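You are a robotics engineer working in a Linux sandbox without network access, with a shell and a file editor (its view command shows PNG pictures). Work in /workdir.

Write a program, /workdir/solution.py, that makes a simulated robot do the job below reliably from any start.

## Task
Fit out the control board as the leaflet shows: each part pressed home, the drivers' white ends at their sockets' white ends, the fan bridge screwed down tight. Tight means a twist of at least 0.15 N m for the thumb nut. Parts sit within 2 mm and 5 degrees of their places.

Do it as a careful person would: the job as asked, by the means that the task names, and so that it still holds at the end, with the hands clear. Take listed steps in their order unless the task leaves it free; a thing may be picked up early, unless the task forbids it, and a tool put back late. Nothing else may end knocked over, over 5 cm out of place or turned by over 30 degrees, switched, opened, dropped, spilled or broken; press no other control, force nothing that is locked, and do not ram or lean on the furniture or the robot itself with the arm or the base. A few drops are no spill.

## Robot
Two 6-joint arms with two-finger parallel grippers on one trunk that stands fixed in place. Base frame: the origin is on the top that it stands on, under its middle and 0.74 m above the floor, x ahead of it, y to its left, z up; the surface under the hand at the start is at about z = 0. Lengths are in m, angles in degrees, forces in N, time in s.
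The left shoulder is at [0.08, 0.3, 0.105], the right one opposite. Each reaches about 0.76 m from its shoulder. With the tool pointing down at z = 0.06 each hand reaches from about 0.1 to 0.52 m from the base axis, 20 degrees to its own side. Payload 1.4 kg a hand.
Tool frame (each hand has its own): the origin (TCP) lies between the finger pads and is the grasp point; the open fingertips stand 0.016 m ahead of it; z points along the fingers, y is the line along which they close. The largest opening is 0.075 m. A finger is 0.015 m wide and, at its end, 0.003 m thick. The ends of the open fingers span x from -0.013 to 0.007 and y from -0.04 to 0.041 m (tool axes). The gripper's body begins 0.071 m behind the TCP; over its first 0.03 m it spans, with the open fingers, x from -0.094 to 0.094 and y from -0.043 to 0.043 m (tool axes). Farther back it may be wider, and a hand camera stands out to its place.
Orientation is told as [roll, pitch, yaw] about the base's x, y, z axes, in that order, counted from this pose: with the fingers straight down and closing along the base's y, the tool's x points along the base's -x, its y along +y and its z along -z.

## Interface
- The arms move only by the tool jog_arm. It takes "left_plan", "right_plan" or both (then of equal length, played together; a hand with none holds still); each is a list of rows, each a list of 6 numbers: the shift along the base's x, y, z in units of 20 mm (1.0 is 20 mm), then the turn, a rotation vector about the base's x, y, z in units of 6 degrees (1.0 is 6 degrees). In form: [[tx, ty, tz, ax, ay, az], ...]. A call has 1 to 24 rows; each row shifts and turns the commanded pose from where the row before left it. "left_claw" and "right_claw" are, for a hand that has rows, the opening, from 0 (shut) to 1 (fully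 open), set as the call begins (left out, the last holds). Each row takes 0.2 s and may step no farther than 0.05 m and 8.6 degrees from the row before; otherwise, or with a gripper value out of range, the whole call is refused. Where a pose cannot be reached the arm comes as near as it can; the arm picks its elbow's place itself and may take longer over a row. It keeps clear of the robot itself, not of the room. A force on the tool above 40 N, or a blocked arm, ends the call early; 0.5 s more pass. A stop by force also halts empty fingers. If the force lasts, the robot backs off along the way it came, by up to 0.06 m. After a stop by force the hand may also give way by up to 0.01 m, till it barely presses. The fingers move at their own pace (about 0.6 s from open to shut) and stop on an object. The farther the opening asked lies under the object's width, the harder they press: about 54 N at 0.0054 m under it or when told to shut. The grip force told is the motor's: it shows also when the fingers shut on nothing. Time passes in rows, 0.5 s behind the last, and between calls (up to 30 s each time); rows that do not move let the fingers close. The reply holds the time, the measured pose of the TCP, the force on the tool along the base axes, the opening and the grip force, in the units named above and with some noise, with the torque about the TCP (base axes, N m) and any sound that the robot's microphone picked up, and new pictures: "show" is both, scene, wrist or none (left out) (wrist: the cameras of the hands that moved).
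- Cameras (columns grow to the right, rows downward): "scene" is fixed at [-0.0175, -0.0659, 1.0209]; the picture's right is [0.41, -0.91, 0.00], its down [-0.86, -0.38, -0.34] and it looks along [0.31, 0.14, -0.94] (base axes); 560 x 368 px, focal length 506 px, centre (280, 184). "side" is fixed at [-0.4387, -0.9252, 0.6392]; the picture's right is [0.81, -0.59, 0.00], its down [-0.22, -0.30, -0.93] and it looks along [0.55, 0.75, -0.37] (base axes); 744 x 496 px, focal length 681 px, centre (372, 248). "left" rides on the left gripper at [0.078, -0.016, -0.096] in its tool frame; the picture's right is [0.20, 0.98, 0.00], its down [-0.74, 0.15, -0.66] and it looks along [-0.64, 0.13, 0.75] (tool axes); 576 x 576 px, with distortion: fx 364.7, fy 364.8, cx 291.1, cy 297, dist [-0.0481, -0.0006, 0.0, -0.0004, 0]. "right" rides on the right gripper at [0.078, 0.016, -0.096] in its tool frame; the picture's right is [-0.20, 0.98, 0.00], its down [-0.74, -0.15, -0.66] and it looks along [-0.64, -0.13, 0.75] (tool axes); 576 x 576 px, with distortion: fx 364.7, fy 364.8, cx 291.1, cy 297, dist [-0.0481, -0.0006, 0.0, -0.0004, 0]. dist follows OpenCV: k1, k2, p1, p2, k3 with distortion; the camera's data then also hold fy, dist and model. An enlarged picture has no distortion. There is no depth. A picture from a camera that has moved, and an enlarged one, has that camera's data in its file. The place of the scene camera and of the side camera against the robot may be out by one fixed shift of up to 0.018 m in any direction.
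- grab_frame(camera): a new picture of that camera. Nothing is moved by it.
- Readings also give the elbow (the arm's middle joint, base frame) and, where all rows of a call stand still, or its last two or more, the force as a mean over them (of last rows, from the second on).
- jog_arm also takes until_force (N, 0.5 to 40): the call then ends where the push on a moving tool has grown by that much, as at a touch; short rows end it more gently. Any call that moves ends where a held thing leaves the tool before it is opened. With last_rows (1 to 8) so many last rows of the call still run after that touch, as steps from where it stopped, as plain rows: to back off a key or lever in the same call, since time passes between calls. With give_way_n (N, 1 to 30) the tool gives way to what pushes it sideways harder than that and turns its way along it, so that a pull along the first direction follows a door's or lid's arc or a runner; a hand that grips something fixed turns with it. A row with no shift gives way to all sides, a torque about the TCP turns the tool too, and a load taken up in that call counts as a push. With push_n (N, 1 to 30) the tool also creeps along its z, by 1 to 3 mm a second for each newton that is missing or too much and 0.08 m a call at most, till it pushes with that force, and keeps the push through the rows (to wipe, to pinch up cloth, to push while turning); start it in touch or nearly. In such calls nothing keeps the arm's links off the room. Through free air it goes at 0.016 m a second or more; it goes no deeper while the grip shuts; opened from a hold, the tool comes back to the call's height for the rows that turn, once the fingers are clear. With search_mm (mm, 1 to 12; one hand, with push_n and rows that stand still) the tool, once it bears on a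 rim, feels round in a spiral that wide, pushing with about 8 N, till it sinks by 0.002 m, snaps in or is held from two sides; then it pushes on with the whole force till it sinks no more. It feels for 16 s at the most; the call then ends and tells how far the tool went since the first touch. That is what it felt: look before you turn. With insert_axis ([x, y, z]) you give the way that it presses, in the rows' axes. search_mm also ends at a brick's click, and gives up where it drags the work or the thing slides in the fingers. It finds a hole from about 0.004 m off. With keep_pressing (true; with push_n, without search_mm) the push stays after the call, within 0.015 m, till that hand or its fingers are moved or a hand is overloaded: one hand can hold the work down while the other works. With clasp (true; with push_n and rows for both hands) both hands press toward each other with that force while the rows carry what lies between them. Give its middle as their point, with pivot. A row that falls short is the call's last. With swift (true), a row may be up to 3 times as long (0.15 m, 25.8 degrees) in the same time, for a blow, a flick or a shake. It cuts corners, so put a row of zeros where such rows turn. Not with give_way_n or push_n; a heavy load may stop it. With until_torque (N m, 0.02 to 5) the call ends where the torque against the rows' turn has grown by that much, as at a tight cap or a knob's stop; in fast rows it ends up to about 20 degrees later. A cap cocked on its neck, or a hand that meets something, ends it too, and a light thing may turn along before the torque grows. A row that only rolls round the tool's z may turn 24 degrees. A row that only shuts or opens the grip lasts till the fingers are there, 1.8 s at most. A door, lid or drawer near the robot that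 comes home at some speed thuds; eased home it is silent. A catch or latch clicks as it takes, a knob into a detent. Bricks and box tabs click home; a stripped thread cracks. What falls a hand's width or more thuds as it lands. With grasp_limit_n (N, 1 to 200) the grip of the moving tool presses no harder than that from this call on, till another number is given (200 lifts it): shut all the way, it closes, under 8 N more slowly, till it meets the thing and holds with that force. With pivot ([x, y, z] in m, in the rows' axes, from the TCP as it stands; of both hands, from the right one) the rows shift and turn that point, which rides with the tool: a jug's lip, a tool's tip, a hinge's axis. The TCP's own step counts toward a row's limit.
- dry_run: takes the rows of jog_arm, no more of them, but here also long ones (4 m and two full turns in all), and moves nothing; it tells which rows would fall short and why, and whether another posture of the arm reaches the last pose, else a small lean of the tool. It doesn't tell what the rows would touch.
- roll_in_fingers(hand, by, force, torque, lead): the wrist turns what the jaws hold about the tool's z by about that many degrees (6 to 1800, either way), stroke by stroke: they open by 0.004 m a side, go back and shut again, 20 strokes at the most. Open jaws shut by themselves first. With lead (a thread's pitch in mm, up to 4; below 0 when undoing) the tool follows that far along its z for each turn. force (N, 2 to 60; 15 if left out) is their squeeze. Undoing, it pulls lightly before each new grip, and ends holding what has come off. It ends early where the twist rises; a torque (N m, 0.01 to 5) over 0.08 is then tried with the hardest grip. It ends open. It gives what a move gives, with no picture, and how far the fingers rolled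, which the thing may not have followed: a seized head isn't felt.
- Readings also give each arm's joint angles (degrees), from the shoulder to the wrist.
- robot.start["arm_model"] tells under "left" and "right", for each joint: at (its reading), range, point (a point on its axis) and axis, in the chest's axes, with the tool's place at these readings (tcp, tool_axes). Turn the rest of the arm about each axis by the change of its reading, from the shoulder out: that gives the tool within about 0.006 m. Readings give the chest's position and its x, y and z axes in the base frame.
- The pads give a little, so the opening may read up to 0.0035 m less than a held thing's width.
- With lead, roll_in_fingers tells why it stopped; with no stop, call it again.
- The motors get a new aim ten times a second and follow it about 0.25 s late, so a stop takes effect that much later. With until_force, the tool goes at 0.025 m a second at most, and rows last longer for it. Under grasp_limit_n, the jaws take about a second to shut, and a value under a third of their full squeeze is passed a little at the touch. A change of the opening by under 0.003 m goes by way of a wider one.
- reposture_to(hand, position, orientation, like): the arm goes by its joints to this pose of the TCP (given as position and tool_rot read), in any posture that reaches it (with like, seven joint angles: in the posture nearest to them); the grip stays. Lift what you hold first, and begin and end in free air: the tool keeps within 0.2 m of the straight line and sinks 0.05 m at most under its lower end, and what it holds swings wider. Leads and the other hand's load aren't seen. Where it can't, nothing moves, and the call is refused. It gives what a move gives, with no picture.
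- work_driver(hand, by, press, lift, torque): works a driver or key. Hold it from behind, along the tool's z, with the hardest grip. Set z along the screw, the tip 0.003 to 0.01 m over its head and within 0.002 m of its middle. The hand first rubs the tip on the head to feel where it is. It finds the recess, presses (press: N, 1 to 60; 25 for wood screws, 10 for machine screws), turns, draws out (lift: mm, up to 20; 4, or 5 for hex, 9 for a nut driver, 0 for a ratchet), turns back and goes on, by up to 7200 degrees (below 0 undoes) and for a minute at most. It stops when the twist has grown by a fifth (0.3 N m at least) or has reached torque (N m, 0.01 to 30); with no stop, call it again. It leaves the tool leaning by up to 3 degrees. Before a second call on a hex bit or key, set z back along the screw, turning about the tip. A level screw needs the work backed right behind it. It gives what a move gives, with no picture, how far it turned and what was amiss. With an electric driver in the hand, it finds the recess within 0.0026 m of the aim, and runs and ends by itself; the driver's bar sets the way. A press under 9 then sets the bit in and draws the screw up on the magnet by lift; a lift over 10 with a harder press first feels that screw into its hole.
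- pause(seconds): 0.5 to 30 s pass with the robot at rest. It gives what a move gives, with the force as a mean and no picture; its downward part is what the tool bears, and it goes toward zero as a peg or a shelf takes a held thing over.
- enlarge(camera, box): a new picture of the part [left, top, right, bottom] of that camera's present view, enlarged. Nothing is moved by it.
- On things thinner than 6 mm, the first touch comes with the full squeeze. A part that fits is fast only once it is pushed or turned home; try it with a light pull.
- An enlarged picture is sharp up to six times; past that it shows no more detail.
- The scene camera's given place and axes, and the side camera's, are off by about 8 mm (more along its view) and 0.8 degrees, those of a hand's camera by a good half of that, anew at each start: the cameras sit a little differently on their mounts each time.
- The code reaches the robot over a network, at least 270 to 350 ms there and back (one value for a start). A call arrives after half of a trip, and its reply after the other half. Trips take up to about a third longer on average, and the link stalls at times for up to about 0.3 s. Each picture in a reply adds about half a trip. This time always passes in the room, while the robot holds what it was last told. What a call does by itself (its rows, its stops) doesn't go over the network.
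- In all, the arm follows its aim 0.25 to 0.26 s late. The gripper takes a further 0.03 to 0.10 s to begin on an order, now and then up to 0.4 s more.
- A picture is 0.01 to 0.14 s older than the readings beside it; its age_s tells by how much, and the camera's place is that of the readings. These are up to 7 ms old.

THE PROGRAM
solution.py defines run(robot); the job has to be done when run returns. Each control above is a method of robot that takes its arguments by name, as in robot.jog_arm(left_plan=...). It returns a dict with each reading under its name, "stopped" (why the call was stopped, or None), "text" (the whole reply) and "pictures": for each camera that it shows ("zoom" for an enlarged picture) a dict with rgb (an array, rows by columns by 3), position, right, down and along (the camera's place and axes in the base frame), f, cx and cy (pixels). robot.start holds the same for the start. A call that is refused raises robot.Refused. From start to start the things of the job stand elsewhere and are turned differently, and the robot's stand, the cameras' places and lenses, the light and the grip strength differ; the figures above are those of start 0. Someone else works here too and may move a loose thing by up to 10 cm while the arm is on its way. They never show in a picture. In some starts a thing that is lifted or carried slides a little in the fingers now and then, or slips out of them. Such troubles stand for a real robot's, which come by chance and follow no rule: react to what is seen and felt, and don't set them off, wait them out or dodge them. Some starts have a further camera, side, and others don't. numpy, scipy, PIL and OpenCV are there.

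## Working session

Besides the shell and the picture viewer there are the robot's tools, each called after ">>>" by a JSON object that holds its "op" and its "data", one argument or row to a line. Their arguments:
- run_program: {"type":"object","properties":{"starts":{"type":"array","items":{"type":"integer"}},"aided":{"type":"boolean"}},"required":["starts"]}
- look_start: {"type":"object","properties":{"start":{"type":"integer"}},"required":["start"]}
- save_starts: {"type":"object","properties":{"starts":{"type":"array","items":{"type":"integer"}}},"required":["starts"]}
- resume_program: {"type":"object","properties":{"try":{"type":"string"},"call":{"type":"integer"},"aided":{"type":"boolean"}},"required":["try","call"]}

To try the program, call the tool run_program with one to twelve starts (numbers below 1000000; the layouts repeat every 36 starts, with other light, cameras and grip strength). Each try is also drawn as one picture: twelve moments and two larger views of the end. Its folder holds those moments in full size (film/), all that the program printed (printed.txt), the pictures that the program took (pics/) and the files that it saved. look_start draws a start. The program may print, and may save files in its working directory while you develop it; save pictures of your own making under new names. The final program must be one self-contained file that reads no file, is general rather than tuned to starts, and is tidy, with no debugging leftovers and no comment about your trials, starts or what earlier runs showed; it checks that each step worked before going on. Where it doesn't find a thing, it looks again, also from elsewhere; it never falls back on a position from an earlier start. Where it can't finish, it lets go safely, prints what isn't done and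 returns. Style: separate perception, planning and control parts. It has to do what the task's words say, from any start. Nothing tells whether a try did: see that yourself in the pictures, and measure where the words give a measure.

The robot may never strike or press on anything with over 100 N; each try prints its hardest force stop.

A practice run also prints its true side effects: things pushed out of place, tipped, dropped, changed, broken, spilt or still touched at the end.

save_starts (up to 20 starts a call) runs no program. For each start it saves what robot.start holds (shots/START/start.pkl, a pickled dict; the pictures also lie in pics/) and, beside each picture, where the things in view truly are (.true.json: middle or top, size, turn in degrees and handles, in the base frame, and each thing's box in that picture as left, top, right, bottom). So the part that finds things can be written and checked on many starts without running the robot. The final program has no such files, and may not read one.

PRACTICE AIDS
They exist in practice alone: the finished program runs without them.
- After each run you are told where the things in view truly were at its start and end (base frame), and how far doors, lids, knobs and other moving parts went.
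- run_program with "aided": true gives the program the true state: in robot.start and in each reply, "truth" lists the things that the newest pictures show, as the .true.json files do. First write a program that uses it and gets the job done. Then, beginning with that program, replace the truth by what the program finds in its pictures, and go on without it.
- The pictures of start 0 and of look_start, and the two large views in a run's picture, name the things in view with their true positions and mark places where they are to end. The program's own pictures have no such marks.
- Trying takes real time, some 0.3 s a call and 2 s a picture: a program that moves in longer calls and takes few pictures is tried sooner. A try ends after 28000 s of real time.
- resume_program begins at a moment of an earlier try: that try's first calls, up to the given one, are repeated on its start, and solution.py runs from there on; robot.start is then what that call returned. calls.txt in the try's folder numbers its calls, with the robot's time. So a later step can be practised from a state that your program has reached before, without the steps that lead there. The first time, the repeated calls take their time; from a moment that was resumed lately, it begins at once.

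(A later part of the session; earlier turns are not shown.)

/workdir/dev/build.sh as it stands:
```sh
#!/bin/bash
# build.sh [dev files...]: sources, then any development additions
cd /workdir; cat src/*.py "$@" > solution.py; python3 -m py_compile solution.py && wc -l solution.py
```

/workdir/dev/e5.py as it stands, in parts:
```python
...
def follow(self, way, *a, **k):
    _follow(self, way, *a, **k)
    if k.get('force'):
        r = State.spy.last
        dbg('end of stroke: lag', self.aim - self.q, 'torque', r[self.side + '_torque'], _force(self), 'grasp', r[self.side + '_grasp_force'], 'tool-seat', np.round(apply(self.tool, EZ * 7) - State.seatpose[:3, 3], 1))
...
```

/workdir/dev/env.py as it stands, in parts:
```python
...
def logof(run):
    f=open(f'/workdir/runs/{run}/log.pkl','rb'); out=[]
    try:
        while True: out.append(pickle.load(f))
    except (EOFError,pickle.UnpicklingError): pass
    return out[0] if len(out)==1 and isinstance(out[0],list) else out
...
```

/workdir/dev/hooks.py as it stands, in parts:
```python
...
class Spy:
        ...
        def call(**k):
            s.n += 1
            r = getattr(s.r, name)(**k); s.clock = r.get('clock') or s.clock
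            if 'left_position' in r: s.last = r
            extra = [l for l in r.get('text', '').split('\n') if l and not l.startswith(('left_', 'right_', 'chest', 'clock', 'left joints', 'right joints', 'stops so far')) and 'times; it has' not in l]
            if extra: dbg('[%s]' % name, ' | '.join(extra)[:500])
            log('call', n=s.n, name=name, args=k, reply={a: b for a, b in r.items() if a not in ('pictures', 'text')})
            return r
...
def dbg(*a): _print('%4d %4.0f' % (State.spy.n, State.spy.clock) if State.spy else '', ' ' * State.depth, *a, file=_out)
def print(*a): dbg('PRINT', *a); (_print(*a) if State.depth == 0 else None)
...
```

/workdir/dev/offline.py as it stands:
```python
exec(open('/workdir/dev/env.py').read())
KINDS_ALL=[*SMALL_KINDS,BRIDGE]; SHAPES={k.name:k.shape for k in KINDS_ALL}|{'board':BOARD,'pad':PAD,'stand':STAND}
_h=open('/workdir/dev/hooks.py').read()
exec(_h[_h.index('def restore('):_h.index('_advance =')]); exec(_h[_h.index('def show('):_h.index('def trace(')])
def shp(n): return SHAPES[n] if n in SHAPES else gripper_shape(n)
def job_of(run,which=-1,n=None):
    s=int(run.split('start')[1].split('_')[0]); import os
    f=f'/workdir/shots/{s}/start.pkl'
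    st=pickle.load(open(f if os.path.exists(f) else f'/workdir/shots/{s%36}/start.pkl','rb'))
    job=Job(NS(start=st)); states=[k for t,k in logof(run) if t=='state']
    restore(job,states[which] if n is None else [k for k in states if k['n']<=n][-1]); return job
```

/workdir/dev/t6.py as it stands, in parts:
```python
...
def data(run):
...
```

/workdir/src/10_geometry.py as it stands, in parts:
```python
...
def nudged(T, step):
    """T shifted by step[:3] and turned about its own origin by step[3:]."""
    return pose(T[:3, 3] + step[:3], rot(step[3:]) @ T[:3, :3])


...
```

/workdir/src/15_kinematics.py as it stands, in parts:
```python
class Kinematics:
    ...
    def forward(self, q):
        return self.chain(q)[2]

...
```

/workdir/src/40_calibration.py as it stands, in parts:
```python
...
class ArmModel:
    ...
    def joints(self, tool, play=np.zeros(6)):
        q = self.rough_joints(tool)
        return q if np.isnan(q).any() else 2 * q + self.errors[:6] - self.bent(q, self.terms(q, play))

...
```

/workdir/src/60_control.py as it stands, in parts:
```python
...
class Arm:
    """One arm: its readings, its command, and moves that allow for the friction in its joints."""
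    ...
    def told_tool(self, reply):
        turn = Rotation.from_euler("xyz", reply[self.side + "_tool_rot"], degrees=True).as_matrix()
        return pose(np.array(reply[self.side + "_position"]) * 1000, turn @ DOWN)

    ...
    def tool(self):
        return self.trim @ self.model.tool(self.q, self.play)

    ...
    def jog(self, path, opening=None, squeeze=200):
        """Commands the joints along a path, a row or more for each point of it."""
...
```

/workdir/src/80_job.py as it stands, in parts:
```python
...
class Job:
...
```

```bash
cd /workdir && cat src/46_bench.py src/50_space.py
```

```text
# ======================================================================================
# Perception: maps of the bench
# ======================================================================================

CELL = 2.0
CELLS = np.stack(np.meshgrid(np.arange(0, 720, CELL), np.arange(-540, 540, CELL), indexing="ij"), -1)
NOWHERE = np.zeros(CELLS.shape[:2], bool)
WORK_AREA = (CELLS[..., 0] > 50) & (CELLS[..., 0] < 590) & (np.abs(CELLS[..., 1]) < 384)


def at_level(height):
    return np.dstack([CELLS, np.full(NOWHERE.shape, float(height))])


def cell_of(points):
    """Row and column of the cells under points."""
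    return tuple(np.clip(((points[..., k] - CELLS[0, 0, k]) / CELL + 0.5).astype(int), 0, NOWHERE.shape[k] - 1) for k in (0, 1))


def distance_to(mask):
    return np.minimum(cv2.distanceTransform(np.uint8(~mask), cv2.DIST_L2, 5), 1000) * CELL


def grown(mask, by):
    return distance_to(mask) <= by if by > 0 else distance_to(~mask) > -by


def hull_of(points):
    corners = cv2.convexHull(np.int32((points[:, :2] - CELLS[0, 0])[:, ::-1] / CELL + 0.5))
    return cv2.fillConvexPoly(np.zeros(NOWHERE.shape, np.uint8), corners, 1) > 0


def regions_of(mask, least):
    """The connected regions of a mask that are larger than so many mm2."""
    _, labels, stats, _ = cv2.connectedComponentsWithStats(np.uint8(mask), connectivity=4)
    return [labels == k for k in np.flatnonzero(stats[:, cv2.CC_STAT_AREA] * CELL ** 2 > least) if k]


def union(masks):
    return np.any([NOWHERE, *masks], axis=0)


def clear_pixels(view, blockers):
    """A mask, a sixth of the picture's size, of where the view isn't blocked."""
    grid = np.stack(np.meshgrid(*(np.arange(0, size, 6.0) for size in view.size)), -1)
    clear = ~view.hidden(grid.reshape(-1, 2), np.inf, blockers).reshape(grid.shape[:2])
    return cv2.erode(np.uint8(clear), np.ones((3, 3)), borderValue=0) > 0


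def in_sight(view, clear, points):
    """Which points show in a view with these clear pixels, and not too slantwise."""
    columns, rows = np.moveaxis(np.clip(view.pixels(points) / 6 + 0.5, 0, len(clear) - 1).astype(int), -1, 0)
    return clear[rows, columns] & (unit(view.camera[:3, 3] - points)[..., 2] > 0.62)


class Chart:
    """A wide view redrawn as a map: what it shows, where the bench is bare, and where leaflets stand."""

    def __init__(self, view, blockers):
        self.view, self.blockers, self.clear = view, blockers, clear_pixels(view, blockers)
        self.shown = in_sight(view, self.clear, at_level(0))
        self.image = image = self.level(0)
        brightness, saturation = image.mean(2), np.ptp(image, axis=2) / (image.max(2) + 1)
        slope = np.sqrt(sum(np.sum(cv2.Sobel(image, cv2.CV_32F, a, 1 - a) ** 2, axis=2) for a in (0, 1)) / 3) / 8
        smooth = self.shown & (slope < 0.035 * brightness + 0.5)
        self.ground = np.percentile(np.r_[brightness[smooth & (saturation < 0.25)], 100], 35)
        dull = (saturation < 0.58) & (brightness > 0.55 * self.ground) & (brightness < 1.4 * self.ground)
        self.pale = self.shown & (brightness > 1.35 * self.ground) & (saturation < 0.3)
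        paper = grown(grown(self.pale & (CELLS[..., 0] > 430), 3), -3)
        self.paper = union(hull_of(CELLS[region]) for region in regions_of(grown(grown(paper, -3), 3), 3000))
        self.bare = union(regions_of(smooth & dull & ~self.paper, 800))

    def level(self, height):
        return sample(self.view.blurred(1.0), self.view.pixels(at_level(height)))

    def shadow(self, corners, height):
        """The cells at this height in whose direction the view shows a thing with these corners."""
        eye = self.view.camera[:3, 3]
        return hull_of(eye + (corners - eye) * (height - eye[2]) / np.minimum(corners[:, 2:] - eye[2], -20))

    def marks(self, kind):
        """How much each cell looks like this kind of part, and the height at which the cells are taken."""
        if kind.colour is None:
            height = kind.shape.hi[:, 2].max()
            grey = self.level(height).mean(2)
            rings = [cv2.warpAffine(grey, np.c_[np.eye(2), offset / CELL], grey.shape[::-1]) for offset in circle(0, 0, 14, 12)]
            ring = np.min(rings, axis=0)
            return np.clip(1 - grey / (ring + 1), 0, 1) * (ring > 1.2 * self.ground), height
        image = self.level(10)
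        behind = cv2.medianBlur(np.uint8(image), 25).astype(np.float32)
        apart = np.linalg.norm(image - behind, axis=2) > 0.25 * np.linalg.norm(behind, axis=2)
        return likeness(image, kind.colour) * apart, 10

    def seeds(self, kind, known):
        """Points where such a part may lie, the likeliest first, away from known things (their corners)."""
        marks, height = self.marks(kind)
        visible = in_sight(self.view, self.clear, at_level(height))
        marked = (marks > 0.3) & visible & ~self.paper & ~grown(union(self.shadow(corners, height) for corners in known), 3)
        usable, seeds = grown(visible, -10) & WORK_AREA, []
        for region in regions_of(grown(marked, 2), 0):
            middle, worth = CELLS[region].mean(0), np.sum(marks[region]) * CELL ** 2
            if np.ptp(CELLS[region], axis=0).max() < 62 and usable[cell_of(middle)] and worth > (35 if kind.colour else 4):
                seeds.append((worth, self.view.on_level(self.view.pixels(np.r_[middle, height]), 10)))
        return [point for _, point in sorted(seeds, key=lambda seed: -seed[0])[:6]]


def top_view(shape, material, heading):
    """A pattern to match a shape by from above: positive on this material, negative round the shape."""
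    span = np.arange(-int(shape.reach / 4 + 3), int(shape.reach / 4 + 4)) * 4.0
    grid = np.stack(np.meshgrid(span, span, indexing="ij"), -1)
    face, _ = shape.cast(pose((0, 0, 1e4), rot(EX * 180)) @ pose(rotation=rot(EZ * heading)), grid.reshape(-1, 2) * (1e-4, -1e-4))
    face = face.reshape(grid.shape[:2])
    inside = (face >= 0) & (shape.face_materials[face] == MATERIAL_INDEX[material])
    other = (cv2.dilate(np.uint8(face >= 0), np.ones((5, 5))) > 0) & ~inside
    return np.float32(inside / inside.sum() - other / other.sum())


@lru_cache(maxsize=None)
def top_views(shape, material):
    return [(heading, top_view(shape, material, heading)) for heading in range(0, 180, 4)]


def find_flat(charts, shape, material):
    """Fits a large flat thing where the charts together show its colour; None if they don't."""
    alike = [chart.pale & ~chart.paper if material == "metal" else likeness(chart.image, material) * chart.shown for chart in charts]
    layer = np.float32(np.sum(alike, axis=0) / np.maximum(np.sum([chart.shown for chart in charts], axis=0), 1))[::2, ::2]
    options = []
    for heading, pattern in top_views(shape, material):
        scores = cv2.filter2D(layer, -1, pattern, borderType=cv2.BORDER_CONSTANT) * WORK_AREA[::2, ::2]
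        options.append((scores.max(), heading, CELLS[::2, ::2][np.unravel_index(scores.argmax(), scores.shape)]))
    score, heading, middle = max(options, key=lambda option: option[0])
    if score < 0.45:
        return None
    starts = [pose((*middle, 0), rot(EZ * (heading + turn))) for turn in (0, 180)]
    footprint = hull_of(apply(starts[0], shape.corners))
    chart = max(charts, key=lambda each: np.sum(each.shown & footprint))
    if np.sum(chart.shown & footprint) < 0.7 * footprint.sum():
        return None
    fits = [fit_shape(chart.view, shape, start, belief((8, 8, 1), (0.4, 0.4, 5)), 8, chart.blockers) for start in starts]
    best = max(fits, key=lambda fit: fit.evidence)
    return best if best.support > 0.45 else None


class Terrain:
    """What may stand on the bench besides the known things: low clutter, and leaflets that lean back."""
    HEIGHT, LEAN = 42.0, np.radians(21)

    def __init__(self):
        self.free, self.shown, self.paper = NOWHERE, NOWHERE, NOWHERE
        self.update()

    def update(self):
        clutter = grown(grown(~self.free, -5), 4)
        tall = clutter & (self.paper | ~self.shown & (CELLS[..., 0] > 470))
        self.to_clutter, self.to_tall = (distance_to(mask) - distance_to(~mask) for mask in (clutter, grown(grown(tall, -8), 8)))

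    def take(self, charts, known):
        """Takes in charts, and the corners of the things that are known."""
        explained = union(chart.shadow(corners, 0) & chart.shown for chart in charts for corners in known)
        explained |= union(hull_of(corners) for corners in known)
        self.free = union([self.free, grown(explained, 8), *(chart.bare for chart in charts)])
        self.shown = union([self.shown, *(chart.shown for chart in charts)])
        self.paper = union([self.paper, *(chart.paper for chart in charts)])
        self.update()

    def gaps(self, points):
        beside, above = self.to_clutter[cell_of(points)], points[..., 2] - self.HEIGHT
        low = np.hypot(np.maximum(beside, 0), np.maximum(above, 0)) + np.minimum(np.maximum(beside, above), 0)
        return np.minimum(low, self.to_tall[cell_of(points - EX * points[..., 2:] * np.tan(self.LEAN))] * np.cos(self.LEAN))


class Bench:
    """All that is known of the bench: the board, the other fixtures by their shapes, the parts and the terrain."""

    def __init__(self):
        self.fixtures, self.parts, self.terrain, self.last_seen = {}, [], Terrain(), {}

    @property
    def board(self):
        return self.fixtures[BOARD]

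    def missing(self, kind):
        return sum(each is kind for step in STEPS for _, each, _ in step) - sum(part.kind is kind for part in self.parts)

    def loose(self, kind=None):
        return [part for part in self.parts if not part.home and kind in (None, part.kind)]

    def add(self, part):
        """Takes in a part; if that makes one too many, it is the nearest of its kind, which has been moved."""
        if not self.missing(part.kind):
            if not self.loose(part.kind):
                return
            self.parts.remove(min(self.loose(part.kind), key=lambda other: np.linalg.norm(other.middle - part.middle)))
        self.parts.append(part)

    def boxes(self, without=()):
        boxes = [box for shape, where in self.fixtures.items() for box in solid_boxes(shape, where)]
        for part in self.parts:
            if part not in without:
                boxes += (solid_boxes if part.kind is BRIDGE else bounding_boxes)(part.kind.shape, part.pose)
        return boxes

    def blockers(self, near, without=()):
        """The shapes that may hide something near a point."""
        things = [(part.kind.shape, part.pose) for part in self.parts if part not in without] + list(self.fixtures.items())
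        return [(shape, where) for shape, where in things
                if shape not in without and np.linalg.norm(apply(where, shape.centre) - near) < shape.reach + 60]

    def outlines(self):
        """The corners of each thing."""
        return [part.corners for part in self.parts] + [apply(where, shape.corners) for shape, where in self.fixtures.items()]

    def level_under(self, point):
        """The height of the table, or of the fixture's broad face that lies under a point."""
        levels = [0.0]
        for shape, where in self.fixtures.items():
            under = (np.abs(apply(inv(where), point) - (shape.lo + shape.hi) / 2) < (shape.hi - shape.lo) / 2)[:, :2].all(1)
            levels += list(shape.hi[under & ((shape.hi - shape.lo)[:, 0] > 100), 2] - shape.lo[:, 2].min())
        return max(levels)

    def ground(self, part):
        """Sets a part's height so that it rests on what is under it, if it nearly does."""
        lowest = part.corners[part.corners[:, 2].argmin()]
        drop = lowest[2] - self.level_under(lowest)
        if abs(drop) < 3.0:
            part.pose = shifted(part.pose, -EZ * drop)


# ======================================================================================
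# Planning: free space, routes and viewpoints
# ======================================================================================

DOWN = np.diag([-1.0, 1.0, -1.0])


def box_between(where, lo, hi):
    """A box is the pose of its middle and its half sizes."""
    return where @ pose((np.asarray(lo) + hi) / 2), (np.asarray(hi, float) - lo) / 2


def bounding_boxes(shape, where):
    return [box_between(where, shape.lo.min(0), shape.hi.max(0))]


def solid_boxes(shape, where):
    return [box_between(where, lo, hi) for lo, hi in zip(shape.lo, shape.hi) if hi[2] - lo[2] > 1.5]


def box_blockers(boxes):
    return [(Shape([block(0, 0, 2 * half[0], 2 * half[1], -half[2], half[2], "black")]), where) for where, half in boxes]


def box_gaps(points, radii, boxes, within):
    """For each set of spheres, the least distance to each box (`within` at most)."""
    gaps = np.full((len(points), len(boxes)), float(within))
    flat = points.reshape(-1, 3)
    owner, radii = np.repeat(np.arange(len(points)), points.shape[1]), np.tile(radii, len(points))
    low = np.flatnonzero(flat[:, 2] - radii < 50 + within)
    sets = [(flat[rows], owner[rows], radii[rows], flat[rows].T.copy()) for rows in (low, slice(None))]
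    for k, (where, half) in enumerate(boxes):
        middle, extent = where[:3, 3], np.abs(where[:3, :3]) @ half + within
        spots, owners, sizes, axes = sets[int(middle[2] + extent[2] > 50 + within)]
        near = np.flatnonzero(np.abs(axes[0] - middle[0]) < extent[0] + sizes)
        near = near[(np.abs(spots[near, 1:] - middle[1:]) < extent[1:] + sizes[near, None]).all(1)]
        beyond = np.abs((spots[near] - middle) @ where[:3, :3]) - half
        distance = np.linalg.norm(np.maximum(beyond, 0), axis=1) + np.minimum(beyond.max(1), 0)
        np.minimum.at(gaps[:, k], owners[near], distance - sizes[near])
    return gaps


def finger_points(opening, shut_to):
    """Points on the outer faces of the open fingers and on the edges of their inner faces when shut."""
    points = []
    for z in (16, 14.5, 11, 7, 3, -2, -8, -15, -23, -32, -41, -52, -69):
        back, front, inner, outer = (np.interp(-z, -FINGER[:, 0], column) for column in FINGER.T[1:])
        across = np.linspace(back, front, int((front - back) / (3.5 + 0.14 * (16 - z))) + 2)
        for side in (-1, 1):
            points += [(x, side * (opening / 2 + outer), z) for x in across]
            points += [(x, side * (shut_to / 2 + inner), z) for x in (back, front)]
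    return points


class Reach:
    """Where one arm can go, and how close it then comes to the things around; it shuns joints that gave trouble."""

    def __init__(self, model, terrain):
        self.model, self.kinematics, self.terrain, self.shunned = model, model.kinematics, terrain, []
        self.side = np.sign(self.kinematics.base[1])

    def hand(self, opening, shut_to=None, load=None):
        """Spheres in the tool's frame that cover the hand, and a load (shape, pose) in it."""
        points = finger_points(opening, opening if shut_to is None else shut_to)
        points += [(x, y, z) for x in (-94, -69, -44, -19, 6) for y in (-45, -22, 0, 22, 45) for z in (-69, -90)]
        points += list(apply(self.model.told_mount, list(itertools.product((-11, 0, 11), (-11, 0, 11), (0, -14, -28)))))
        points = np.array(points)
        radii = 0.03 * np.maximum(np.linalg.norm(points - (0, 0, 10), axis=1) - 20, 0)
        extra = [(-44, 0, -115, 34), (-44, 0, -140, 34), (10, 0, -135, 10), (35, 0, -128, 10), (60, 0, -120, 10)]
        if load is not None:
            shape, where = load
            lo, hi = shape.lo.min(0), shape.hi.max(0)
            grid = itertools.product(*(np.linspace(a, b, int((b - a) / 14) + 2) for a, b in zip(lo, hi)))
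            extra += [(*point, 0.5) for point in apply(where, list(grid))]
        return np.r_[np.c_[points, radii], extra]

    def limbs(self, tools):
        return apply(self.model.foot, self.kinematics.limbs(inv(self.model.foot) @ tools))

    def gaps(self, tools, hand, boxes, within):
        """Distances of hand and arm to each box, the terrain, the arm itself and the table, for a stack of tool poses."""
        points = np.einsum("kij,nj->kni", tools[:, :3, :3], hand[:, :3]) + tools[:, None, :3, 3]
        limbs = self.limbs(tools)
        forearm = [limbs[:, 1] + share * (limbs[:, 2] - limbs[:, 1]) for share in (0.3, 0.55, 0.8)]
        arm = np.concatenate([limbs[:, 1:], np.stack(forearm, 1)], 1)
        spheres, radii = np.concatenate([points, arm], 1), np.r_[hand[:, 3], 50, 46, 40, 42, 36, 36, 36]
        table = (spheres[..., 2] - radii).min(1)
        upper = limbs[:, 1] - limbs[:, 0]
        from_shoulder = points[:, ::4] - limbs[:, :1]
        share = np.clip(np.einsum("kni,ki->kn", from_shoulder, upper) / self.kinematics.upper ** 2, 0, 1)
        own = (np.linalg.norm(from_shoulder - share[..., None] * upper[:, None], axis=2) - hand[::4, 3] - 38).min(1)
        terrain = (self.terrain.gaps(spheres) - radii).min(1)
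        return np.minimum(np.c_[box_gaps(spheres, radii, boxes, within), terrain, own, table], within)

    def joint_costs(self, tools):
        joints = self.model.rough_joints(tools)
        margin = self.kinematics.margin(joints)
        shunned = sum(3.5 * (np.abs(joints - q).max(-1) < 12) for q in self.shunned)
        return np.where(margin > 2.5, (np.maximum(9 - margin, 0) / 6) ** 2 + shunned, np.inf)

    def costs(self, tools, hand, boxes, lift=0.0, comfort=6.0, table=True):
        """How awkward each tool pose is, with a straight lift from it: 0 in open space, infinite where it can't be had."""
        costs = self.joint_costs(tools) + np.minimum(self.joint_costs(pose(EZ * lift) @ tools), 12)
        for rows in np.array_split(np.flatnonzero(np.isfinite(costs)), np.isfinite(costs).sum() // 400 + 1):
            if len(rows):
                gaps = self.gaps(tools[rows], hand, boxes, comfort)[:, :None if table else -1]
                costs[rows] += np.where(gaps.min(1) > 0.2, 2 * np.sum((1 - gaps / comfort) ** 2, axis=1), np.inf)
        return costs

    def limb_boxes(self, q, girth):
        limbs = self.limbs(self.model.tool(q))
        return [box_between(pose(a, rot_between(EZ, b - a)), np.full(3, -girth), girth + EZ * np.linalg.norm(b - a))
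                for a, b in zip(limbs[:-1], limbs[1:])]

    def bulk(self, q):
        """Boxes round the arm as it stands, for the other arm to keep clear of."""
        tool = self.model.tool(q)
        hand = [box_between(tool, (-100, -65, -150), (15, 65, 16)), box_between(tool, (0, -40, -140), (115, 40, -80))]
        return hand + self.limb_boxes(q, 45)

    def lifted(self, q, shift):
        """Joints with the tool shifted, as nearly as the arm can."""
        moved = self.kinematics.joints(shifted(self.kinematics.forward(q), shift))
        return np.clip(q if np.isnan(moved).any() else moved, *(self.kinematics.range + (1.5, -1.5)).T)

    def ways(self, start, goal, hand):
        """Ways from joints to joints: straight, then raised and drawn in more and more, then by detours."""
        steps = int(max(np.abs(goal - start).max() / 6, 2)) + 1
        swell = np.sin(np.linspace(0, np.pi, steps))[:, None]
        chance = np.random.default_rng(0)
        plain = [(np.zeros(6), *option) for option in sorted(itertools.product((0, 50, 110), (0, 48, 66, 100, 160)), key=sum)]
        detours = [(chance.normal(0, 8 + k / 4, 6), 0, 66) for k in range(60)]
        for bulge, inward, level in plain + detours:
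            way = [start]
            for q, share in zip(np.linspace(start, goal, steps) + swell * bulge, np.minimum(2 * swell, 1)):
                tool = self.model.tool(q)
                lowest = (apply(tool, hand[:, :3])[:, 2] - hand[:, 3]).min()
                outward = unit((tool[:3, 3] - self.kinematics.base) * (1, 1, 0))
                way.append(self.lifted(q, EZ * max(level - lowest, 0) - outward * inward * share))
            yield np.array(way + [goal])

    def route(self, start, goal, hand, boxes, margin=14.0):
        """The first way that keeps the margin, or else the clearest that will do."""
        best = (4 - margin, None)
        for way in self.ways(start, goal, hand):
            tools = np.array([self.model.tool(q) for q in resample(way, self.kinematics, 0.35)])
            gaps = self.gaps(tools, hand, boxes, margin).min(1)
            run = np.r_[0, np.cumsum(np.linalg.norm(np.diff(tools[:, :3, 3], axis=0), axis=1))]
            wanted = np.minimum(margin, np.minimum(gaps[0] + 0.2 * run, gaps[-1] + 0.2 * (run[-1] - run)) - 1)
            slack = np.nan_to_num(gaps - wanted, nan=-99).min()
            if slack >= 0:
                return way
            best = max(best, (slack, way), key=lambda option: option[0])
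        return best[1]

    def viewpoints(self, target, distances, boxes, margin=20.0, sight=(0.0, -0.33, 1.0)):
        """Tool poses from which the camera has a free sight of a point, and the directions of sight."""
        turns = itertools.product(range(-40, 50, 10), (-30, -15, 0, 15, 30), range(-180, 180, 20))
        rotations = Rotation.from_euler("yxz", list(turns), degrees=True).as_matrix() @ DOWN
        ray = self.model.mount[:3, :3] @ unit(np.array(sight))
        rotations = rotations[(rotations @ ray)[:, 2] < -0.6]
        tools = np.tile(np.eye(4), (len(distances), len(rotations), 1, 1))
        tools[..., :3, :3] = rotations
        for row, distance in zip(tools, distances):
            row[:, :3, 3] = target - rotations @ (self.model.mount[:3, 3] + ray * distance)
        tools = tools.reshape(-1, 4, 4)
        tools = tools[self.joint_costs(tools) < 0.3]
        tools = tools[self.gaps(tools, self.hand(FULL_OPENING)[::2], boxes, margin).min(1) >= margin]
        sights = tools[:, :3, :3] @ ray
        along = target - sights[:, None] * np.arange(24, min(distances), 10)[:, None]
        apart = box_gaps(target[None, None], np.zeros(1), boxes, 9.0)[0] > 2
        free = (box_gaps(along, np.full(along.shape[1], 8.0), boxes, 1.0)[:, apart] > 0).all(1)
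        return tools[free], sights[free]


def resample(way, kinematics, pace=1.0, ease=False):
    """Joint angles along a way, a row's step apart at most; with `ease`, gentler at both ends."""
    dense = np.concatenate([np.linspace(a, b, int(np.abs(b - a).max() / 2) + 1, endpoint=False)
                            for a, b in zip(way[:-1], way[1:])] + [way[-1:]])
    tools = [kinematics.forward(q) for q in dense]
    sizes = [max(np.divide(pose_gap(a, b), (40, 7.5)).max(), 1e-6) for a, b in zip(tools[:-1], tools[1:])]
    run = np.r_[0, np.cumsum(np.maximum(sizes, np.abs(np.diff(dense, axis=0)).max(1) / 10))] / pace
    count = int(np.ceil(run[-1])) + 2 * ease
    speeds = np.minimum(1.0, 0.35 * np.minimum(np.arange(count), np.arange(count)[::-1]) + 0.3) if ease else np.ones(count)
    marks = np.r_[0, np.cumsum(speeds)] / speeds.sum() * run[-1]
    return np.column_stack([np.interp(marks, run, column) for column in dense.T])
```

```bash
cd /workdir && cat dev/cmds.py; grep -n "line_up\|SETBACK\|insert\|board #" runs/015_start1/debug.txt | head -40 | cut -c1-200
```

```text
# cmds.py run side first last : commanded and reached joints
exec(open('/workdir/dev/offline.py').read())
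run,side,a,b=sys.argv[1],sys.argv[2],int(sys.argv[3]),int(sys.argv[4])
log=logof(run); job=job_of(run,n=a); arm=job.trunk.arms[side=='right']; n0=[k['n'] for t,k in log if t=='state' and k['n']<=a][-1]
K=arm.kinematics; cmd=K.forward(arm.aim); q=arm.q; print('lead',arm.lead)
for t,k in log:
    if t!='call' or not n0<k['n']<=b: continue
    rows=k['args'].get(side+'_plan')
    if not rows: 
        if k['n']>=a: print(k['n'],k['name'])
        continue
    cs=[]
    for r in rows: cmd=nudged(cmd,np.array(r)*Arm.ROW); cs.append(K.joints(cmd))
    q2=K.joints(arm.told_tool(k['reply']))
    if k['n']>=a: print(k['n'],len(rows),'want',cs[-1]-q,'lead',cs[-2]-cs[-1],'got',q2-q,'q',np.round(q2))
    q=q2
55: 126  305    > insert left [381.3 -12.3  46.6]
57: 129  316      board #46 [ 1.3  0.3 -0.2] sup 0.83
59: 136  328      board #48 [-0.7 -0.8  0.3] sup 0.83
61: 142  336      board #50 [-0.2 -0.1 -0.2] sup 0.83
63: 148  345      board #52 [ 0.2 -0.1 -0.2] sup 0.81
65: 154  354      board #54 [ 0.1 -0.3  0.6] sup 0.80
67: 160  364      board #56 [ 0.1  0.7 -0.4] sup 0.82
69: 166  373      board #58 [-0.3 -0.1 -0. ] sup 0.81
70: 169  378     SETBACK in line_up left [381.3 -12.3  46.6] : the fan bridge could not be lined up
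85: 196  431    > insert left [381.3 -12.3  46.6]
87: 198  436      board #64 [ 1.5  0.2 -0. ] sup 0.81
89: 205  447      board #66 [-0.9 -0.2  0.2] sup 0.82
91: 211  456      board #68 [-0.  -0.3 -0.4] sup 0.82
93: 217  465      board #70 [-0.2 -0.1  0.3] sup 0.83
95: 223  474      board #72 [-0.4 -0.5 -0.1] sup 0.83
97: 229  483      board #74 [ 0.5  0.3 -0. ] sup 0.82
99: 235  492      board #76 [-0.2  0.2 -0.1] sup 0.83
100: 240  501     SETBACK in line_up left [381.3 -12.3  46.6] : the fan bridge could not be lined up
115: 263  542    > insert left [381.3 -12.3  46.6]
117: 266  553      board #82 [ 1.3  0.5 -0. ] sup 0.84
119: 273  564      board #84 [-0.1 -0.7 -0.1] sup 0.82
121: 279  574      board #86 [-0.7  0.3 -0.1] sup 0.83
122: 279  574     line_up left [381.3 -12.3  46.6] -> None part-seat [ 0.5 -0.6 14.4 -0.5 -0.5  0.1] F[ 2.3 -2.9  0.2] gap 42.9 
125: 282  577     board #88 [ 0.2 -0.3 -0.3] sup 0.83
127: 285  583    insert -> False  
128: 288  587     board #89 [-0.5 -0.4  0.1] sup 0.84
143: 300  617    > insert left [380.1  63.7  50.6]
145: 302  621      board #95 [-0.7 -1.1 -0.3] sup 0.66
147: 309  632      board #97 [ 0.7  1.3 -0. ] sup 0.80
149: 311  635      board #99 [-0.2  0.1  0.7] sup 0.69
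150: 311  635     line_up left [380.1  63.7  50.6] -> None part-seat [ 0.3 -0.4 10.3 -0.  -0.   1.2] F[-0.2  0.  -0.6] gap 21.8 
153: 315  639     board #101 [ 0.3  0.  -0.6] sup 0.69
154: 316  642    insert -> False  
155: 319  645     board #102 [-0.3 -0.2  0.4] sup 0.75
159: 321  651      board #104 [-0.1 -0.5  0.2] sup 0.81
165: 331  679      board #106 [-0.5 -0.9  0.1] sup 0.83
171: 341  706      board #108 [0.7 0.8 0.1] sup 0.83
177: 350  732      board #110 [-0.6 -0.3 -0. ] sup 0.83
183: 358  757      board #112 [ 0.5  0.2 -0.3] sup 0.85
189: 368  784      board #114 [-0.1  0.1  0.4] sup 0.83
```

```bash
cd /workdir && python3 dev/cmds.py 015_start1 left 127 169 | cut -c1-220; cat dev/offline.py
```

```text
lead {-1: array([-0.42, -0.74, -0.62, -0.42, -0.5 , -0.42]), 1: array([0.42, 0.74, 0.62, 0.42, 0.5 , 0.42])}
127 24 want [ 27.82  20.73 -48.58  24.34  -6.83 -97.49] lead [-1.31 -1.03  1.75 -0.4   0.31  4.68] got [ 27.43  20.23 -47.96  24.08  -6.63 -96.94] q [37. 41. 49. 87. 90. -2.]
128 14 want [ 11.9    5.67  -4.04  -3.57  -2.5  -42.64] lead [ 0.42 -0.74  0.62 -0.42 -0.5  -0.42] got [ 11.83   5.57  -4.11  -3.25  -2.81 -42.87] q [ 48.  47.  44.  83.  88. -45.]
129 enlarge
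130 8 want [-0.17 -0.73  4.21 -3.9   0.1   0.12] lead [-0.42 -0.74  0.62 -0.42  0.5   0.42] got [-0.42 -0.14  4.18 -3.62  0.01  0.16] q [ 48.  47.  49.  80.  88. -45.]
131 4 want [ 0.   -0.37 -0.01 -0.33 -0.13  0.  ] lead [ 0.   -0.74 -0.   -0.42 -0.5   0.  ] got [-0.13 -0.19  0.2  -0.51 -0.21  0.  ] q [ 48.  46.  49.  79.  87. -45.]
132 4 want [ 0.   -0.32 -0.01  0.04 -0.28 -0.14] lead [ 0.   -0.78 -0.   -0.   -0.48 -0.42] got [-0.03  0.01 -0.06  0.34 -0.44 -0.14] q [ 48.  47.  49.  80.  87. -45.]
133 4 want [ 0.   -0.39 -0.01 -0.13  0.04 -0.18] lead [ 0.   -0.83 -0.   -0.38  0.   -0.42] got [-0.02 -0.35  0.28 -0.33 -0.04 -0.39] q [ 48.  46.  49.  79.  87. -45.]
134 4 want [ 0.   -0.08 -0.01 -0.08  0.04  0.24] lead [-0.   -0.    0.   -0.35  0.    0.38] got [ 0.03 -0.08  0.13 -0.06  0.    0.03] q [ 48.  46.  49.  79.  87. -45.]
135 4 want [ 0.   -0.08 -0.01 -0.15  0.04  0.25] lead [-0.   -0.    0.   -0.37  0.    0.41] got [ 0.02  0.04  0.39 -0.45  0.03  0.32] q [ 48.  46.  50.  79.  87. -45.]
136 enlarge
137 4 want [ 0.01 -0.51  0.02  0.15 -0.27 -0.17] lead [ 0.   -0.82 -0.   -0.   -0.46 -0.38] got [ 0.02 -0.51  0.24  0.14 -0.31 -0.26] q [ 48.  46.  50.  79.  87. -45.]
138 4 want [ 0.   -0.06 -0.01 -0.15  0.04  0.06] lead [-0.    0.   -0.   -0.32  0.   -0.  ] got [-0.01 -0.05 -0.04 -0.19 -0.    0.01] q [ 48.  46.  50.  79.  87. -45.]
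139 4 want [ 0.   -0.06 -0.01 -0.05  0.04  0.06] lead [-0.    0.   -0.   -0.33  0.   -0.  ] got [ 0.    0.01 -0.07  0.05  0.    0.  ] q [ 48.  46.  50.  79.  87. -45.]
140 4 want [ 0.   -0.06 -0.01 -0.07  0.04  0.06] lead [-0.    0.   -0.   -0.37  0.   -0.  ] got [-0.02  0.03  0.77 -0.37 -0.   -0.05] q [ 48.  46.  50.  78.  87. -45.]
141 4 want [ 0.   -0.45 -0.01 -0.26  0.04  0.18] lead [ 0.   -0.81  0.   -0.32  0.    0.37] got [-0.01 -0.33  0.18 -0.28  0.02  0.22] q [ 48.  45.  51.  78.  87. -45.]
142 enlarge
143 4 want [ 0.01  0.01 -0.18  0.06 -0.03 -0.05] lead [ 0.    0.   -0.   -0.34  0.   -0.36] got [ 0.07  0.07 -0.12 -0.08 -0.02 -0.22] q [ 48.  45.  51.  78.  87. -45.]
144 4 want [ 0.   -0.07 -0.01  0.1   0.04  0.03] lead [ 0.    0.   -0.    0.    0.   -0.33] got [ 0.01  0.08 -0.09  0.15  0.    0.  ] q [ 48.  45.  50.  78.  87. -45.]
145 4 want [ 0.   -0.3  -0.01  0.1   0.04  0.06] lead [ 0.   -0.82 -0.    0.    0.    0.  ] got [-0.02 -0.16 -0.01  0.45  0.01  0.05] q [ 48.  45.  50.  79.  87. -45.]
146 4 want [ 0.   -0.09 -0.01 -0.4   0.04  0.06] lead [-0.    0.   -0.   -0.33  0.   -0.  ] got [-0.01  0.17 -0.23 -0.22 -0.    0.01] q [ 48.  45.  50.  78.  87. -45.]
147 4 want [ 0.   -0.09 -0.01 -0.16  0.04  0.06] lead [-0.    0.   -0.   -0.38  0.   -0.  ] got [-0.1  -0.03  0.59 -0.63 -0.08 -0.09] q [ 48.  45.  51.  78.  87. -45.]
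148 enlarge
149 4 want [ 0.01 -0.38 -0.09  0.21  0.05  0.13] lead [ 0.   -0.83 -0.   -0.33  0.    0.  ] got [ 0.02 -0.26  0.39 -0.06  0.07  0.02] q [ 48.  45.  51.  78.  87. -45.]
150 4 want [ 0.   -0.39 -0.01 -0.16  0.04  0.22] lead [ 0.   -0.84  0.   -0.3   0.    0.34] got [ 0.05 -0.52  0.62 -0.69  0.04  0.39] q [ 48.  45.  52.  77.  87. -45.]
151 4 want [ 0.   -0.05 -0.01  0.12  0.04 -0.34] lead [ 0.    0.   -0.    0.    0.   -0.29] got [-0.02  0.05 -0.06  0.02 -0.03 -0.22] q [ 48.  45.  52.  77.  87. -45.]
152 4 want [ 0.   -0.26 -0.01  0.12  0.04 -0.02] lead [ 0.   -0.79  0.   -0.    0.    0.  ] got [-0.02 -0.05  0.67 -0.34  0.01  0.05] q [ 48.  45.  52.  77.  87. -45.]
153 4 want [ 0.   -0.56 -0.01 -0.14  0.04 -0.02] lead [ 0.   -0.82 -0.   -0.3   0.    0.  ] got [ 0.   -0.32  0.34 -0.44 -0.01 -0.06] q [ 48.  44.  53.  76.  87. -45.]
154 enlarge
155 8 want [ 0.42  1.8  -4.38  3.53  1.01  0.21] lead [ 0.42  0.86 -0.62  0.3   0.46  0.32] got [ 0.43  2.   -4.54  3.52  0.74  0.23] q [ 48.  46.  48.  80.  87. -45.]
156 4 want [ 0.   -0.11 -0.01  0.12 -0.21 -0.19] lead [ 0.    0.   -0.   -0.   -0.46 -0.32] got [-0.2   0.02 -0.22  0.28 -0.51 -0.19] q [ 48.  46.  48.  80.  87. -45.]
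157 4 want [ 0.   -0.11 -0.01  0.12  0.09 -0.29] lead [ 0.    0.   -0.    0.    0.   -0.31] got [ 0.02  0.08 -0.38  0.32  0.11 -0.28] q [ 48.  46.  48.  80.  87. -45.]
158 4 want [ 0.    0.28 -0.01 -0.05  0.09  0.18] lead [-0.    0.86  0.   -0.3  -0.    0.31] got [-0.01  0.29  0.09  0.03  0.02  0.16] q [ 48.  47.  48.  80.  87. -45.]
159 4 want [ 0.   -0.09 -0.01 -0.11  0.09 -0.01] lead [-0.    0.   -0.   -0.34  0.   -0.  ] got [-0.03 -0.12  0.48 -0.71 -0.07  0.  ] q [ 48.  47.  48.  80.  87. -45.]
160 enlarge
161 4 want [-0.01  0.05 -0.28  0.48  0.25  0.07] lead [ 0.    0.    0.    0.3   0.41 -0.  ] got [-0.01  0.07 -0.09  0.44  0.29  0.05] q [ 48.  47.  48.  80.  87. -45.]
162 4 want [ 0.   -0.09 -0.01 -0.07  0.07  0.17] lead [-0.   -0.    0.   -0.29  0.    0.32] got [-0.04 -0.02  0.07 -0.12 -0.07 -0.04] q [ 48.  47.  48.  80.  87. -45.]
163 4 want [ 0.   -0.09 -0.01 -0.13  0.07  0.22] lead [-0.   -0.    0.   -0.3   0.    0.36] got [ 0.02 -0.1   0.5  -0.27  0.02  0.21] q [ 48.  47.  49.  80.  87. -45.]
164 4 want [ 0.   -0.36 -0.01 -0.21  0.07  0.03] lead [ 0.   -0.87 -0.   -0.29  0.    0.  ] got [-0.01 -0.42  0.49 -0.21 -0.   -0.  ] q [ 48.  46.  49.  80.  87. -45.]
165 4 want [ 0.   -0.06 -0.01 -0.43  0.07  0.03] lead [-0.    0.   -0.   -0.31  0.   -0.  ] got [ 0.05  0.05  0.16 -0.49 -0.   -0.03] q [ 48.  46.  49.  79.  87. -45.]
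166 enlarge
167 4 want [ 0.01 -0.38  0.11 -0.08  0.05  0.07] lead [ 0.   -0.84 -0.   -0.32  0.    0.  ] got [-0.03 -0.16  0.39 -0.3  -0.07 -0.03] q [ 48.  46.  50.  79.  87. -45.]
168 4 want [ 0.   -0.47 -0.01  0.1  -0.05 -0.17] lead [ 0.   -0.88 -0.   -0.   -0.38 -0.36] got [ 0.   -0.01 -0.85  0.95 -0.09 -0.2 ] q [ 48.  46.  49.  80.  87. -45.]
169 4 want [ 0.   -0.14 -0.01 -0.19  0.06  0.14] lead [-0.   -0.    0.   -0.29  0.    0.36] got [ 0.01 -0.04  0.03 -0.42  0.01  0.14] q [ 48.  46.  49.  79.  87. -45.]
exec(open('/workdir/dev/env.py').read())
KINDS_ALL=[*SMALL_KINDS,BRIDGE]; SHAPES={k.name:k.shape for k in KINDS_ALL}|{'board':BOARD,'pad':PAD,'stand':STAND}
_h=open('/workdir/dev/hooks.py').read()
exec(_h[_h.index('def restore('):_h.index('_advance =')]); exec(_h[_h.index('def show('):_h.index('def trace(')])
def shp(n): return SHAPES[n] if n in SHAPES else gripper_shape(n)
def job_of(run,which=-1,n=None):
    s=int(run.split('start')[1].split('_')[0]); import os
    f=f'/workdir/shots/{s}/start.pkl'
    st=pickle.load(open(f if os.path.exists(f) else f'/workdir/shots/{s%36}/start.pkl','rb'))
    job=Job(NS(start=st)); states=[k for t,k in logof(run) if t=='state']
    restore(job,states[which] if n is None else [k for k in states if k['n']<=n][-1]); return job
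```

```bash
cd /workdir && cat > dev/drift.py <<'EOF'
exec(open('/workdir/dev/offline.py').read())
rows_out=[]
for run in sys.argv[1:]:
    log=logof(run); job=job_of(run,0)
    for arm in job.trunk.arms:
        side=arm.side; K=arm.kinematics; cmd=None; q=None; data=[]
        for t,k in log:
            if t=='state': s=k['arms'][side=='right']; cmd=K.forward(s['aim']) if s['in_step'] else None; q=s['q']
            if t!='call' or cmd is None: continue
            if k['name']=='reposture_to': cmd=None; continue
            rows=k['args'].get(side+'_plan')
            if not rows: continue
            cs=[]
            for r in rows: cmd=nudged(cmd,np.array(r)*Arm.ROW); cs.append(K.joints(cmd))
            q2=K.joints(arm.told_tool(k['reply']))
            if k['reply']['stopped']: cmd=None
            if len(rows)==4 and np.abs(cs[-1]-q).max()<1 and abs(cs[-2][2]-cs[-1][2])<0.01 and abs(cs[-1][2]-q[2])<0.1:
                data.append((k['reply'][side+'_finger_gap']*1000,k['reply'][side+'_grasp_force'],q2[2]-q[2],q[1],q[2],q[3],q[4]))
            q=q2
            if k['n']>900: break
        if not data: continue
        d=np.array(data)
        for name,m in (('bridge',(abs(d[:,0]-43)<2)&(d[:,1]>5)),('small',(d[:,0]<30)&(d[:,1]>5)),('empty',d[:,1]<5)):
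            if m.any(): print(run,side,name,m.sum(),'J3 drift mean %.2f sd %.2f'%(d[m,2].mean(),d[m,2].std()),'q2..5',np.round(d[m,3:].mean(0)))
EOF
python3 dev/drift.py 015_start1 015_start2 015_start3 014_start0 014_start1 014_start2 014_start4 013_start3 013_start27 012_start0 012_start7 2>&1 | tail -70
```

```text
015_start1 left bridge 74 J3 drift mean 0.19 sd 0.36 q2..5 [40. 59. 71. 83.]
015_start1 left small 3 J3 drift mean 0.00 sd 0.06 q2..5 [37. 63. 78. 92.]
015_start1 left empty 78 J3 drift mean 0.00 sd 0.10 q2..5 [25. 85. 68. 91.]
015_start2 left bridge 12 J3 drift mean 0.29 sd 0.24 q2..5 [45. 52. 79. 85.]
015_start2 left empty 63 J3 drift mean -0.36 sd 0.40 q2..5 [28. 80. 72. 93.]
015_start2 right small 7 J3 drift mean 0.01 sd 0.07 q2..5 [45. 58. 79. 74.]
015_start2 right empty 1 J3 drift mean -0.02 sd 0.00 q2..5 [29. 99. 55. 74.]
015_start3 left small 2 J3 drift mean 0.10 sd 0.06 q2..5 [ 13. 118.  20. 134.]
015_start3 left empty 4 J3 drift mean -0.05 sd 0.03 q2..5 [30. 91. 62. 84.]
015_start3 right small 8 J3 drift mean -0.01 sd 0.05 q2..5 [  1. 134.   9. 139.]
014_start0 left small 33 J3 drift mean 0.23 sd 0.33 q2..5 [50. 49. 76. 89.]
014_start0 left empty 5 J3 drift mean -0.02 sd 0.04 q2..5 [ 13. 110.  51.  84.]
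014_start0 right small 26 J3 drift mean 0.00 sd 0.07 q2..5 [  8. 121.  18. 128.]
014_start0 right empty 9 J3 drift mean -0.01 sd 0.33 q2..5 [42. 75. 44. 83.]
014_start1 left bridge 1 J3 drift mean 0.26 sd 0.00 q2..5 [ 20. 105.  53.  91.]
014_start1 left small 4 J3 drift mean -0.11 sd 0.09 q2..5 [38. 62. 78. 92.]
014_start1 left empty 16 J3 drift mean -0.02 sd 0.08 q2..5 [ 19. 104.  55.  92.]
014_start1 right small 8 J3 drift mean -0.04 sd 0.09 q2..5 [38. 63. 82. 90.]
014_start2 left bridge 1 J3 drift mean 0.02 sd 0.00 q2..5 [ 20. 106.  53.  89.]
014_start2 left small 2 J3 drift mean -0.11 sd 0.09 q2..5 [39. 61. 80. 89.]
014_start2 left empty 12 J3 drift mean 0.04 sd 0.09 q2..5 [ 19. 107.  54.  89.]
014_start2 right empty 1 J3 drift mean -0.04 sd 0.00 q2..5 [42. 72. 74. 90.]
014_start4 left small 36 J3 drift mean -0.02 sd 0.13 q2..5 [ 27.  90.  51. 112.]
014_start4 left empty 13 J3 drift mean -0.14 sd 0.37 q2..5 [35. 80. 67. 95.]
014_start4 right bridge 45 J3 drift mean -0.16 sd 0.39 q2..5 [47. 48. 85. 92.]
014_start4 right small 30 J3 drift mean -0.16 sd 0.20 q2..5 [34. 76. 69. 93.]
014_start4 right empty 10 J3 drift mean -0.10 sd 0.31 q2..5 [39. 76. 68. 96.]
Traceback (most recent call last):
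  File "/workdir/dev/drift.py", line 4, in <module>
    log=logof(run); job=job_of(run,0)
                        ~~~~~~^^^^^^^
  File "<string>", line 11, in job_of
IndexError: list index out of range
```

```bash
cd /workdir && cat > dev/e6.py <<'EOF'
def run(robot):
    robot = Spy(robot); job = Job(robot); arm = job.trunk.arms[0]
    for goal in ([48, 54, 50, 79, 87, -45], [48, 62, 40, 80, 87, -45], [30, 36, 80, 72, 93, 0]):
        goal = np.array(goal, float); arm.follow([arm.q, goal]); dbg('goal', goal, 'tool', arm.tool[:3, 3])
        for k in range(10):
            r = arm.call('pause', seconds=0.5 + 0.07 * k); dbg('hold', arm.aim - arm.q, r['left_contact_force'])
        for k in range(6):
            q = arm.q; arm.jog([arm.q] * 4); dbg('recentre', arm.q - q)
        for k in range(6):
            q = arm.q; arm.follow([q, q + (0, 0, 0, 0.15 * (-1) ** k, 0, 0)]); dbg('nudge4', arm.q - q)
        for k in range(6):
            q = arm.q; arm.follow([q, q + (0, 0.3 * (-1) ** k, 0, 0, 0, 0)]); dbg('nudge2', arm.q - q)
        for k in range(6):
            r = arm.call('pause', seconds=0.5 + 0.07 * k); dbg('hold', arm.aim - arm.q, r['left_contact_force'])
EOF
dev/build.sh dev/hooks.py dev/e6.py
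```

```text
2612 solution.py
```

>>> {"op": "run_program", "data": {
  "starts": [1]
}}

```text
start 1: the program crashed; ended at 4 s after 1 calls; force stops 1, the hardest at 40 N; side effects: none; picture: runs/016_start1/film.png
truly, at the start (base frame, m): fan bridge middle [0.417, 0.223, 0.008], turned -91.0 degrees; stepper driver middle [0.363, 0.326, 0.012], turned -123.0 degrees; stepper driver middle [0.165, 0.182, 0.017], turned -71.0 degrees; stepper driver middle [0.236, 0.225, 0.017], turned -33.0 degrees; stepper driver middle [0.337, 0.165, 0.012], turned -98.0 degrees; terminal plug middle [0.407, -0.206, 0.012], turned -2.0 degrees; terminal plug middle [0.252, -0.122, 0.012], turned 5.0 degrees; blade fuse middle [0.378, -0.15, 0.002], turned -152.0 degrees; blade fuse middle [0.379, -0.266, 0.002], turned 146.0 degrees; plug-in relay middle [0.25, -0.032, 0.017], turned -152.0 degrees; thumb nut middle [0.279, 0.089, 0.011], turned -145.0 degrees; thumb nut middle [0.371, -0.337, 0.011], turned -145.0 degrees; parts stand middle [0.29, -0.23, 0.008], turned -90.0 degrees; magnifying glass middle [0.57, 0.33, 0.009], turned 176.0 degrees; turntable platter middle [0.408, 0.465, 0.018], turned 20.0 degrees; scrap tray middle [0.275, -0.42, 0.014], turned -90.0 degrees
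truly, at the end (base frame, m): fan bridge middle [0.417, 0.223, 0.008], turned -91.0 degrees; stepper driver middle [0.363, 0.326, 0.012], turned -123.0 degrees; stepper driver middle [0.165, 0.182, 0.017], turned -71.0 degrees; stepper driver middle [0.236, 0.225, 0.017], turned -33.0 degrees; stepper driver middle [0.337, 0.165, 0.012], turned -98.0 degrees; terminal plug middle [0.407, -0.206, 0.012], turned -2.0 degrees; terminal plug middle [0.252, -0.122, 0.012], turned 5.0 degrees; blade fuse middle [0.378, -0.15, 0.002], turned -152.0 degrees; blade fuse middle [0.379, -0.266, 0.002], turned 146.0 degrees; plug-in relay middle [0.25, -0.032, 0.017], turned -152.0 degrees; thumb nut middle [0.279, 0.089, 0.011], turned -145.0 degrees; thumb nut middle [0.371, -0.337, 0.011], turned -145.0 degrees; leaflet middle [0.572, -0.026, 0.133], turned -92.0 degrees; parts stand middle [0.29, -0.23, 0.008], turned -90.0 degrees; scrap tray middle [0.275, -0.42, 0.014], turned -90.0 degrees; antistatic pad middle [0.218, 0.221, 0.003], turned -104.0 degrees
Traceback (most recent call last):
  File "solution.py", line 2602, in run
    goal = np.array(goal, float); arm.follow([arm.q, goal]); dbg('goal', goal, 'tool', arm.tool[:3, 3])
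                                  ~~~~~~~~~~^^^^^^^^^^^^^^^
  File "solution.py", line 1723, in follow
    self.jog([*commands, *[commands[-1]] * dwell, path[-1] + self.slack()], opening)
    ~~~~~~~~^^^^^^^^^^^^^^^^^^^^^^^^^^^^^^^^^^^^^^^^^^^^^^^^^^^^^^^^^^^^^^^^^^^^^^^^
  File "solution.py", line 2531, in g
    try: r = f(self, *a, **k)
             ~^^^^^^^^^^^^^^^
  File "solution.py", line 1692, in jog
    raise Setback(f"the {self.side} arm stopped early: {reply['stopped'] or 'out of reach'}")
<run_path>.Setback: the left arm stopped early: stopped in row 17 (left hand): the force on the tool passed its limit at 40 N (the readings are from after the stop); the commanded pose is now the measured one
```

```bash
cd /workdir && cat > /tmp/t.py <<'EOF'
exec(open('/workdir/dev/offline.py').read())
job=job_of('015_start1',0); K=job.trunk.arms[0].kinematics
for g in ([48,54,50,79,87,-45],[48,46,50,79,87,-45],[48,36,50,79,87,-45],[48,42,40,80,87,-45],[30,18,80,72,93,0]): print(g,K.forward(np.array(g,float))[:3,3])
EOF
python3 /tmp/t.py; sed -i 's/\[48, 54, 50, 79, 87, -45\], \[48, 62, 40, 80, 87, -45\], \[30, 36, 80, 72, 93, 0\]/[48, 38, 50, 79, 87, -45], [48, 44, 40, 80, 87, -45], [30, 20, 80, 72, 93, 0]/' dev/e6.py; dev/build.sh dev/hooks.py dev/e6.py
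```

```text
[48, 54, 50, 79, 87, -45] [372.37 -13.61  19.33]
[48, 46, 50, 79, 87, -45] [377.59 -19.41  78.91]
[48, 36, 50, 79, 87, -45] [376.24 -17.91 153.97]
[48, 42, 40, 80, 87, -45] [395.06 -38.8  155.17]
[30, 18, 80, 72, 93, 0] [368.19 132.11 137.31]
2612 solution.py
```

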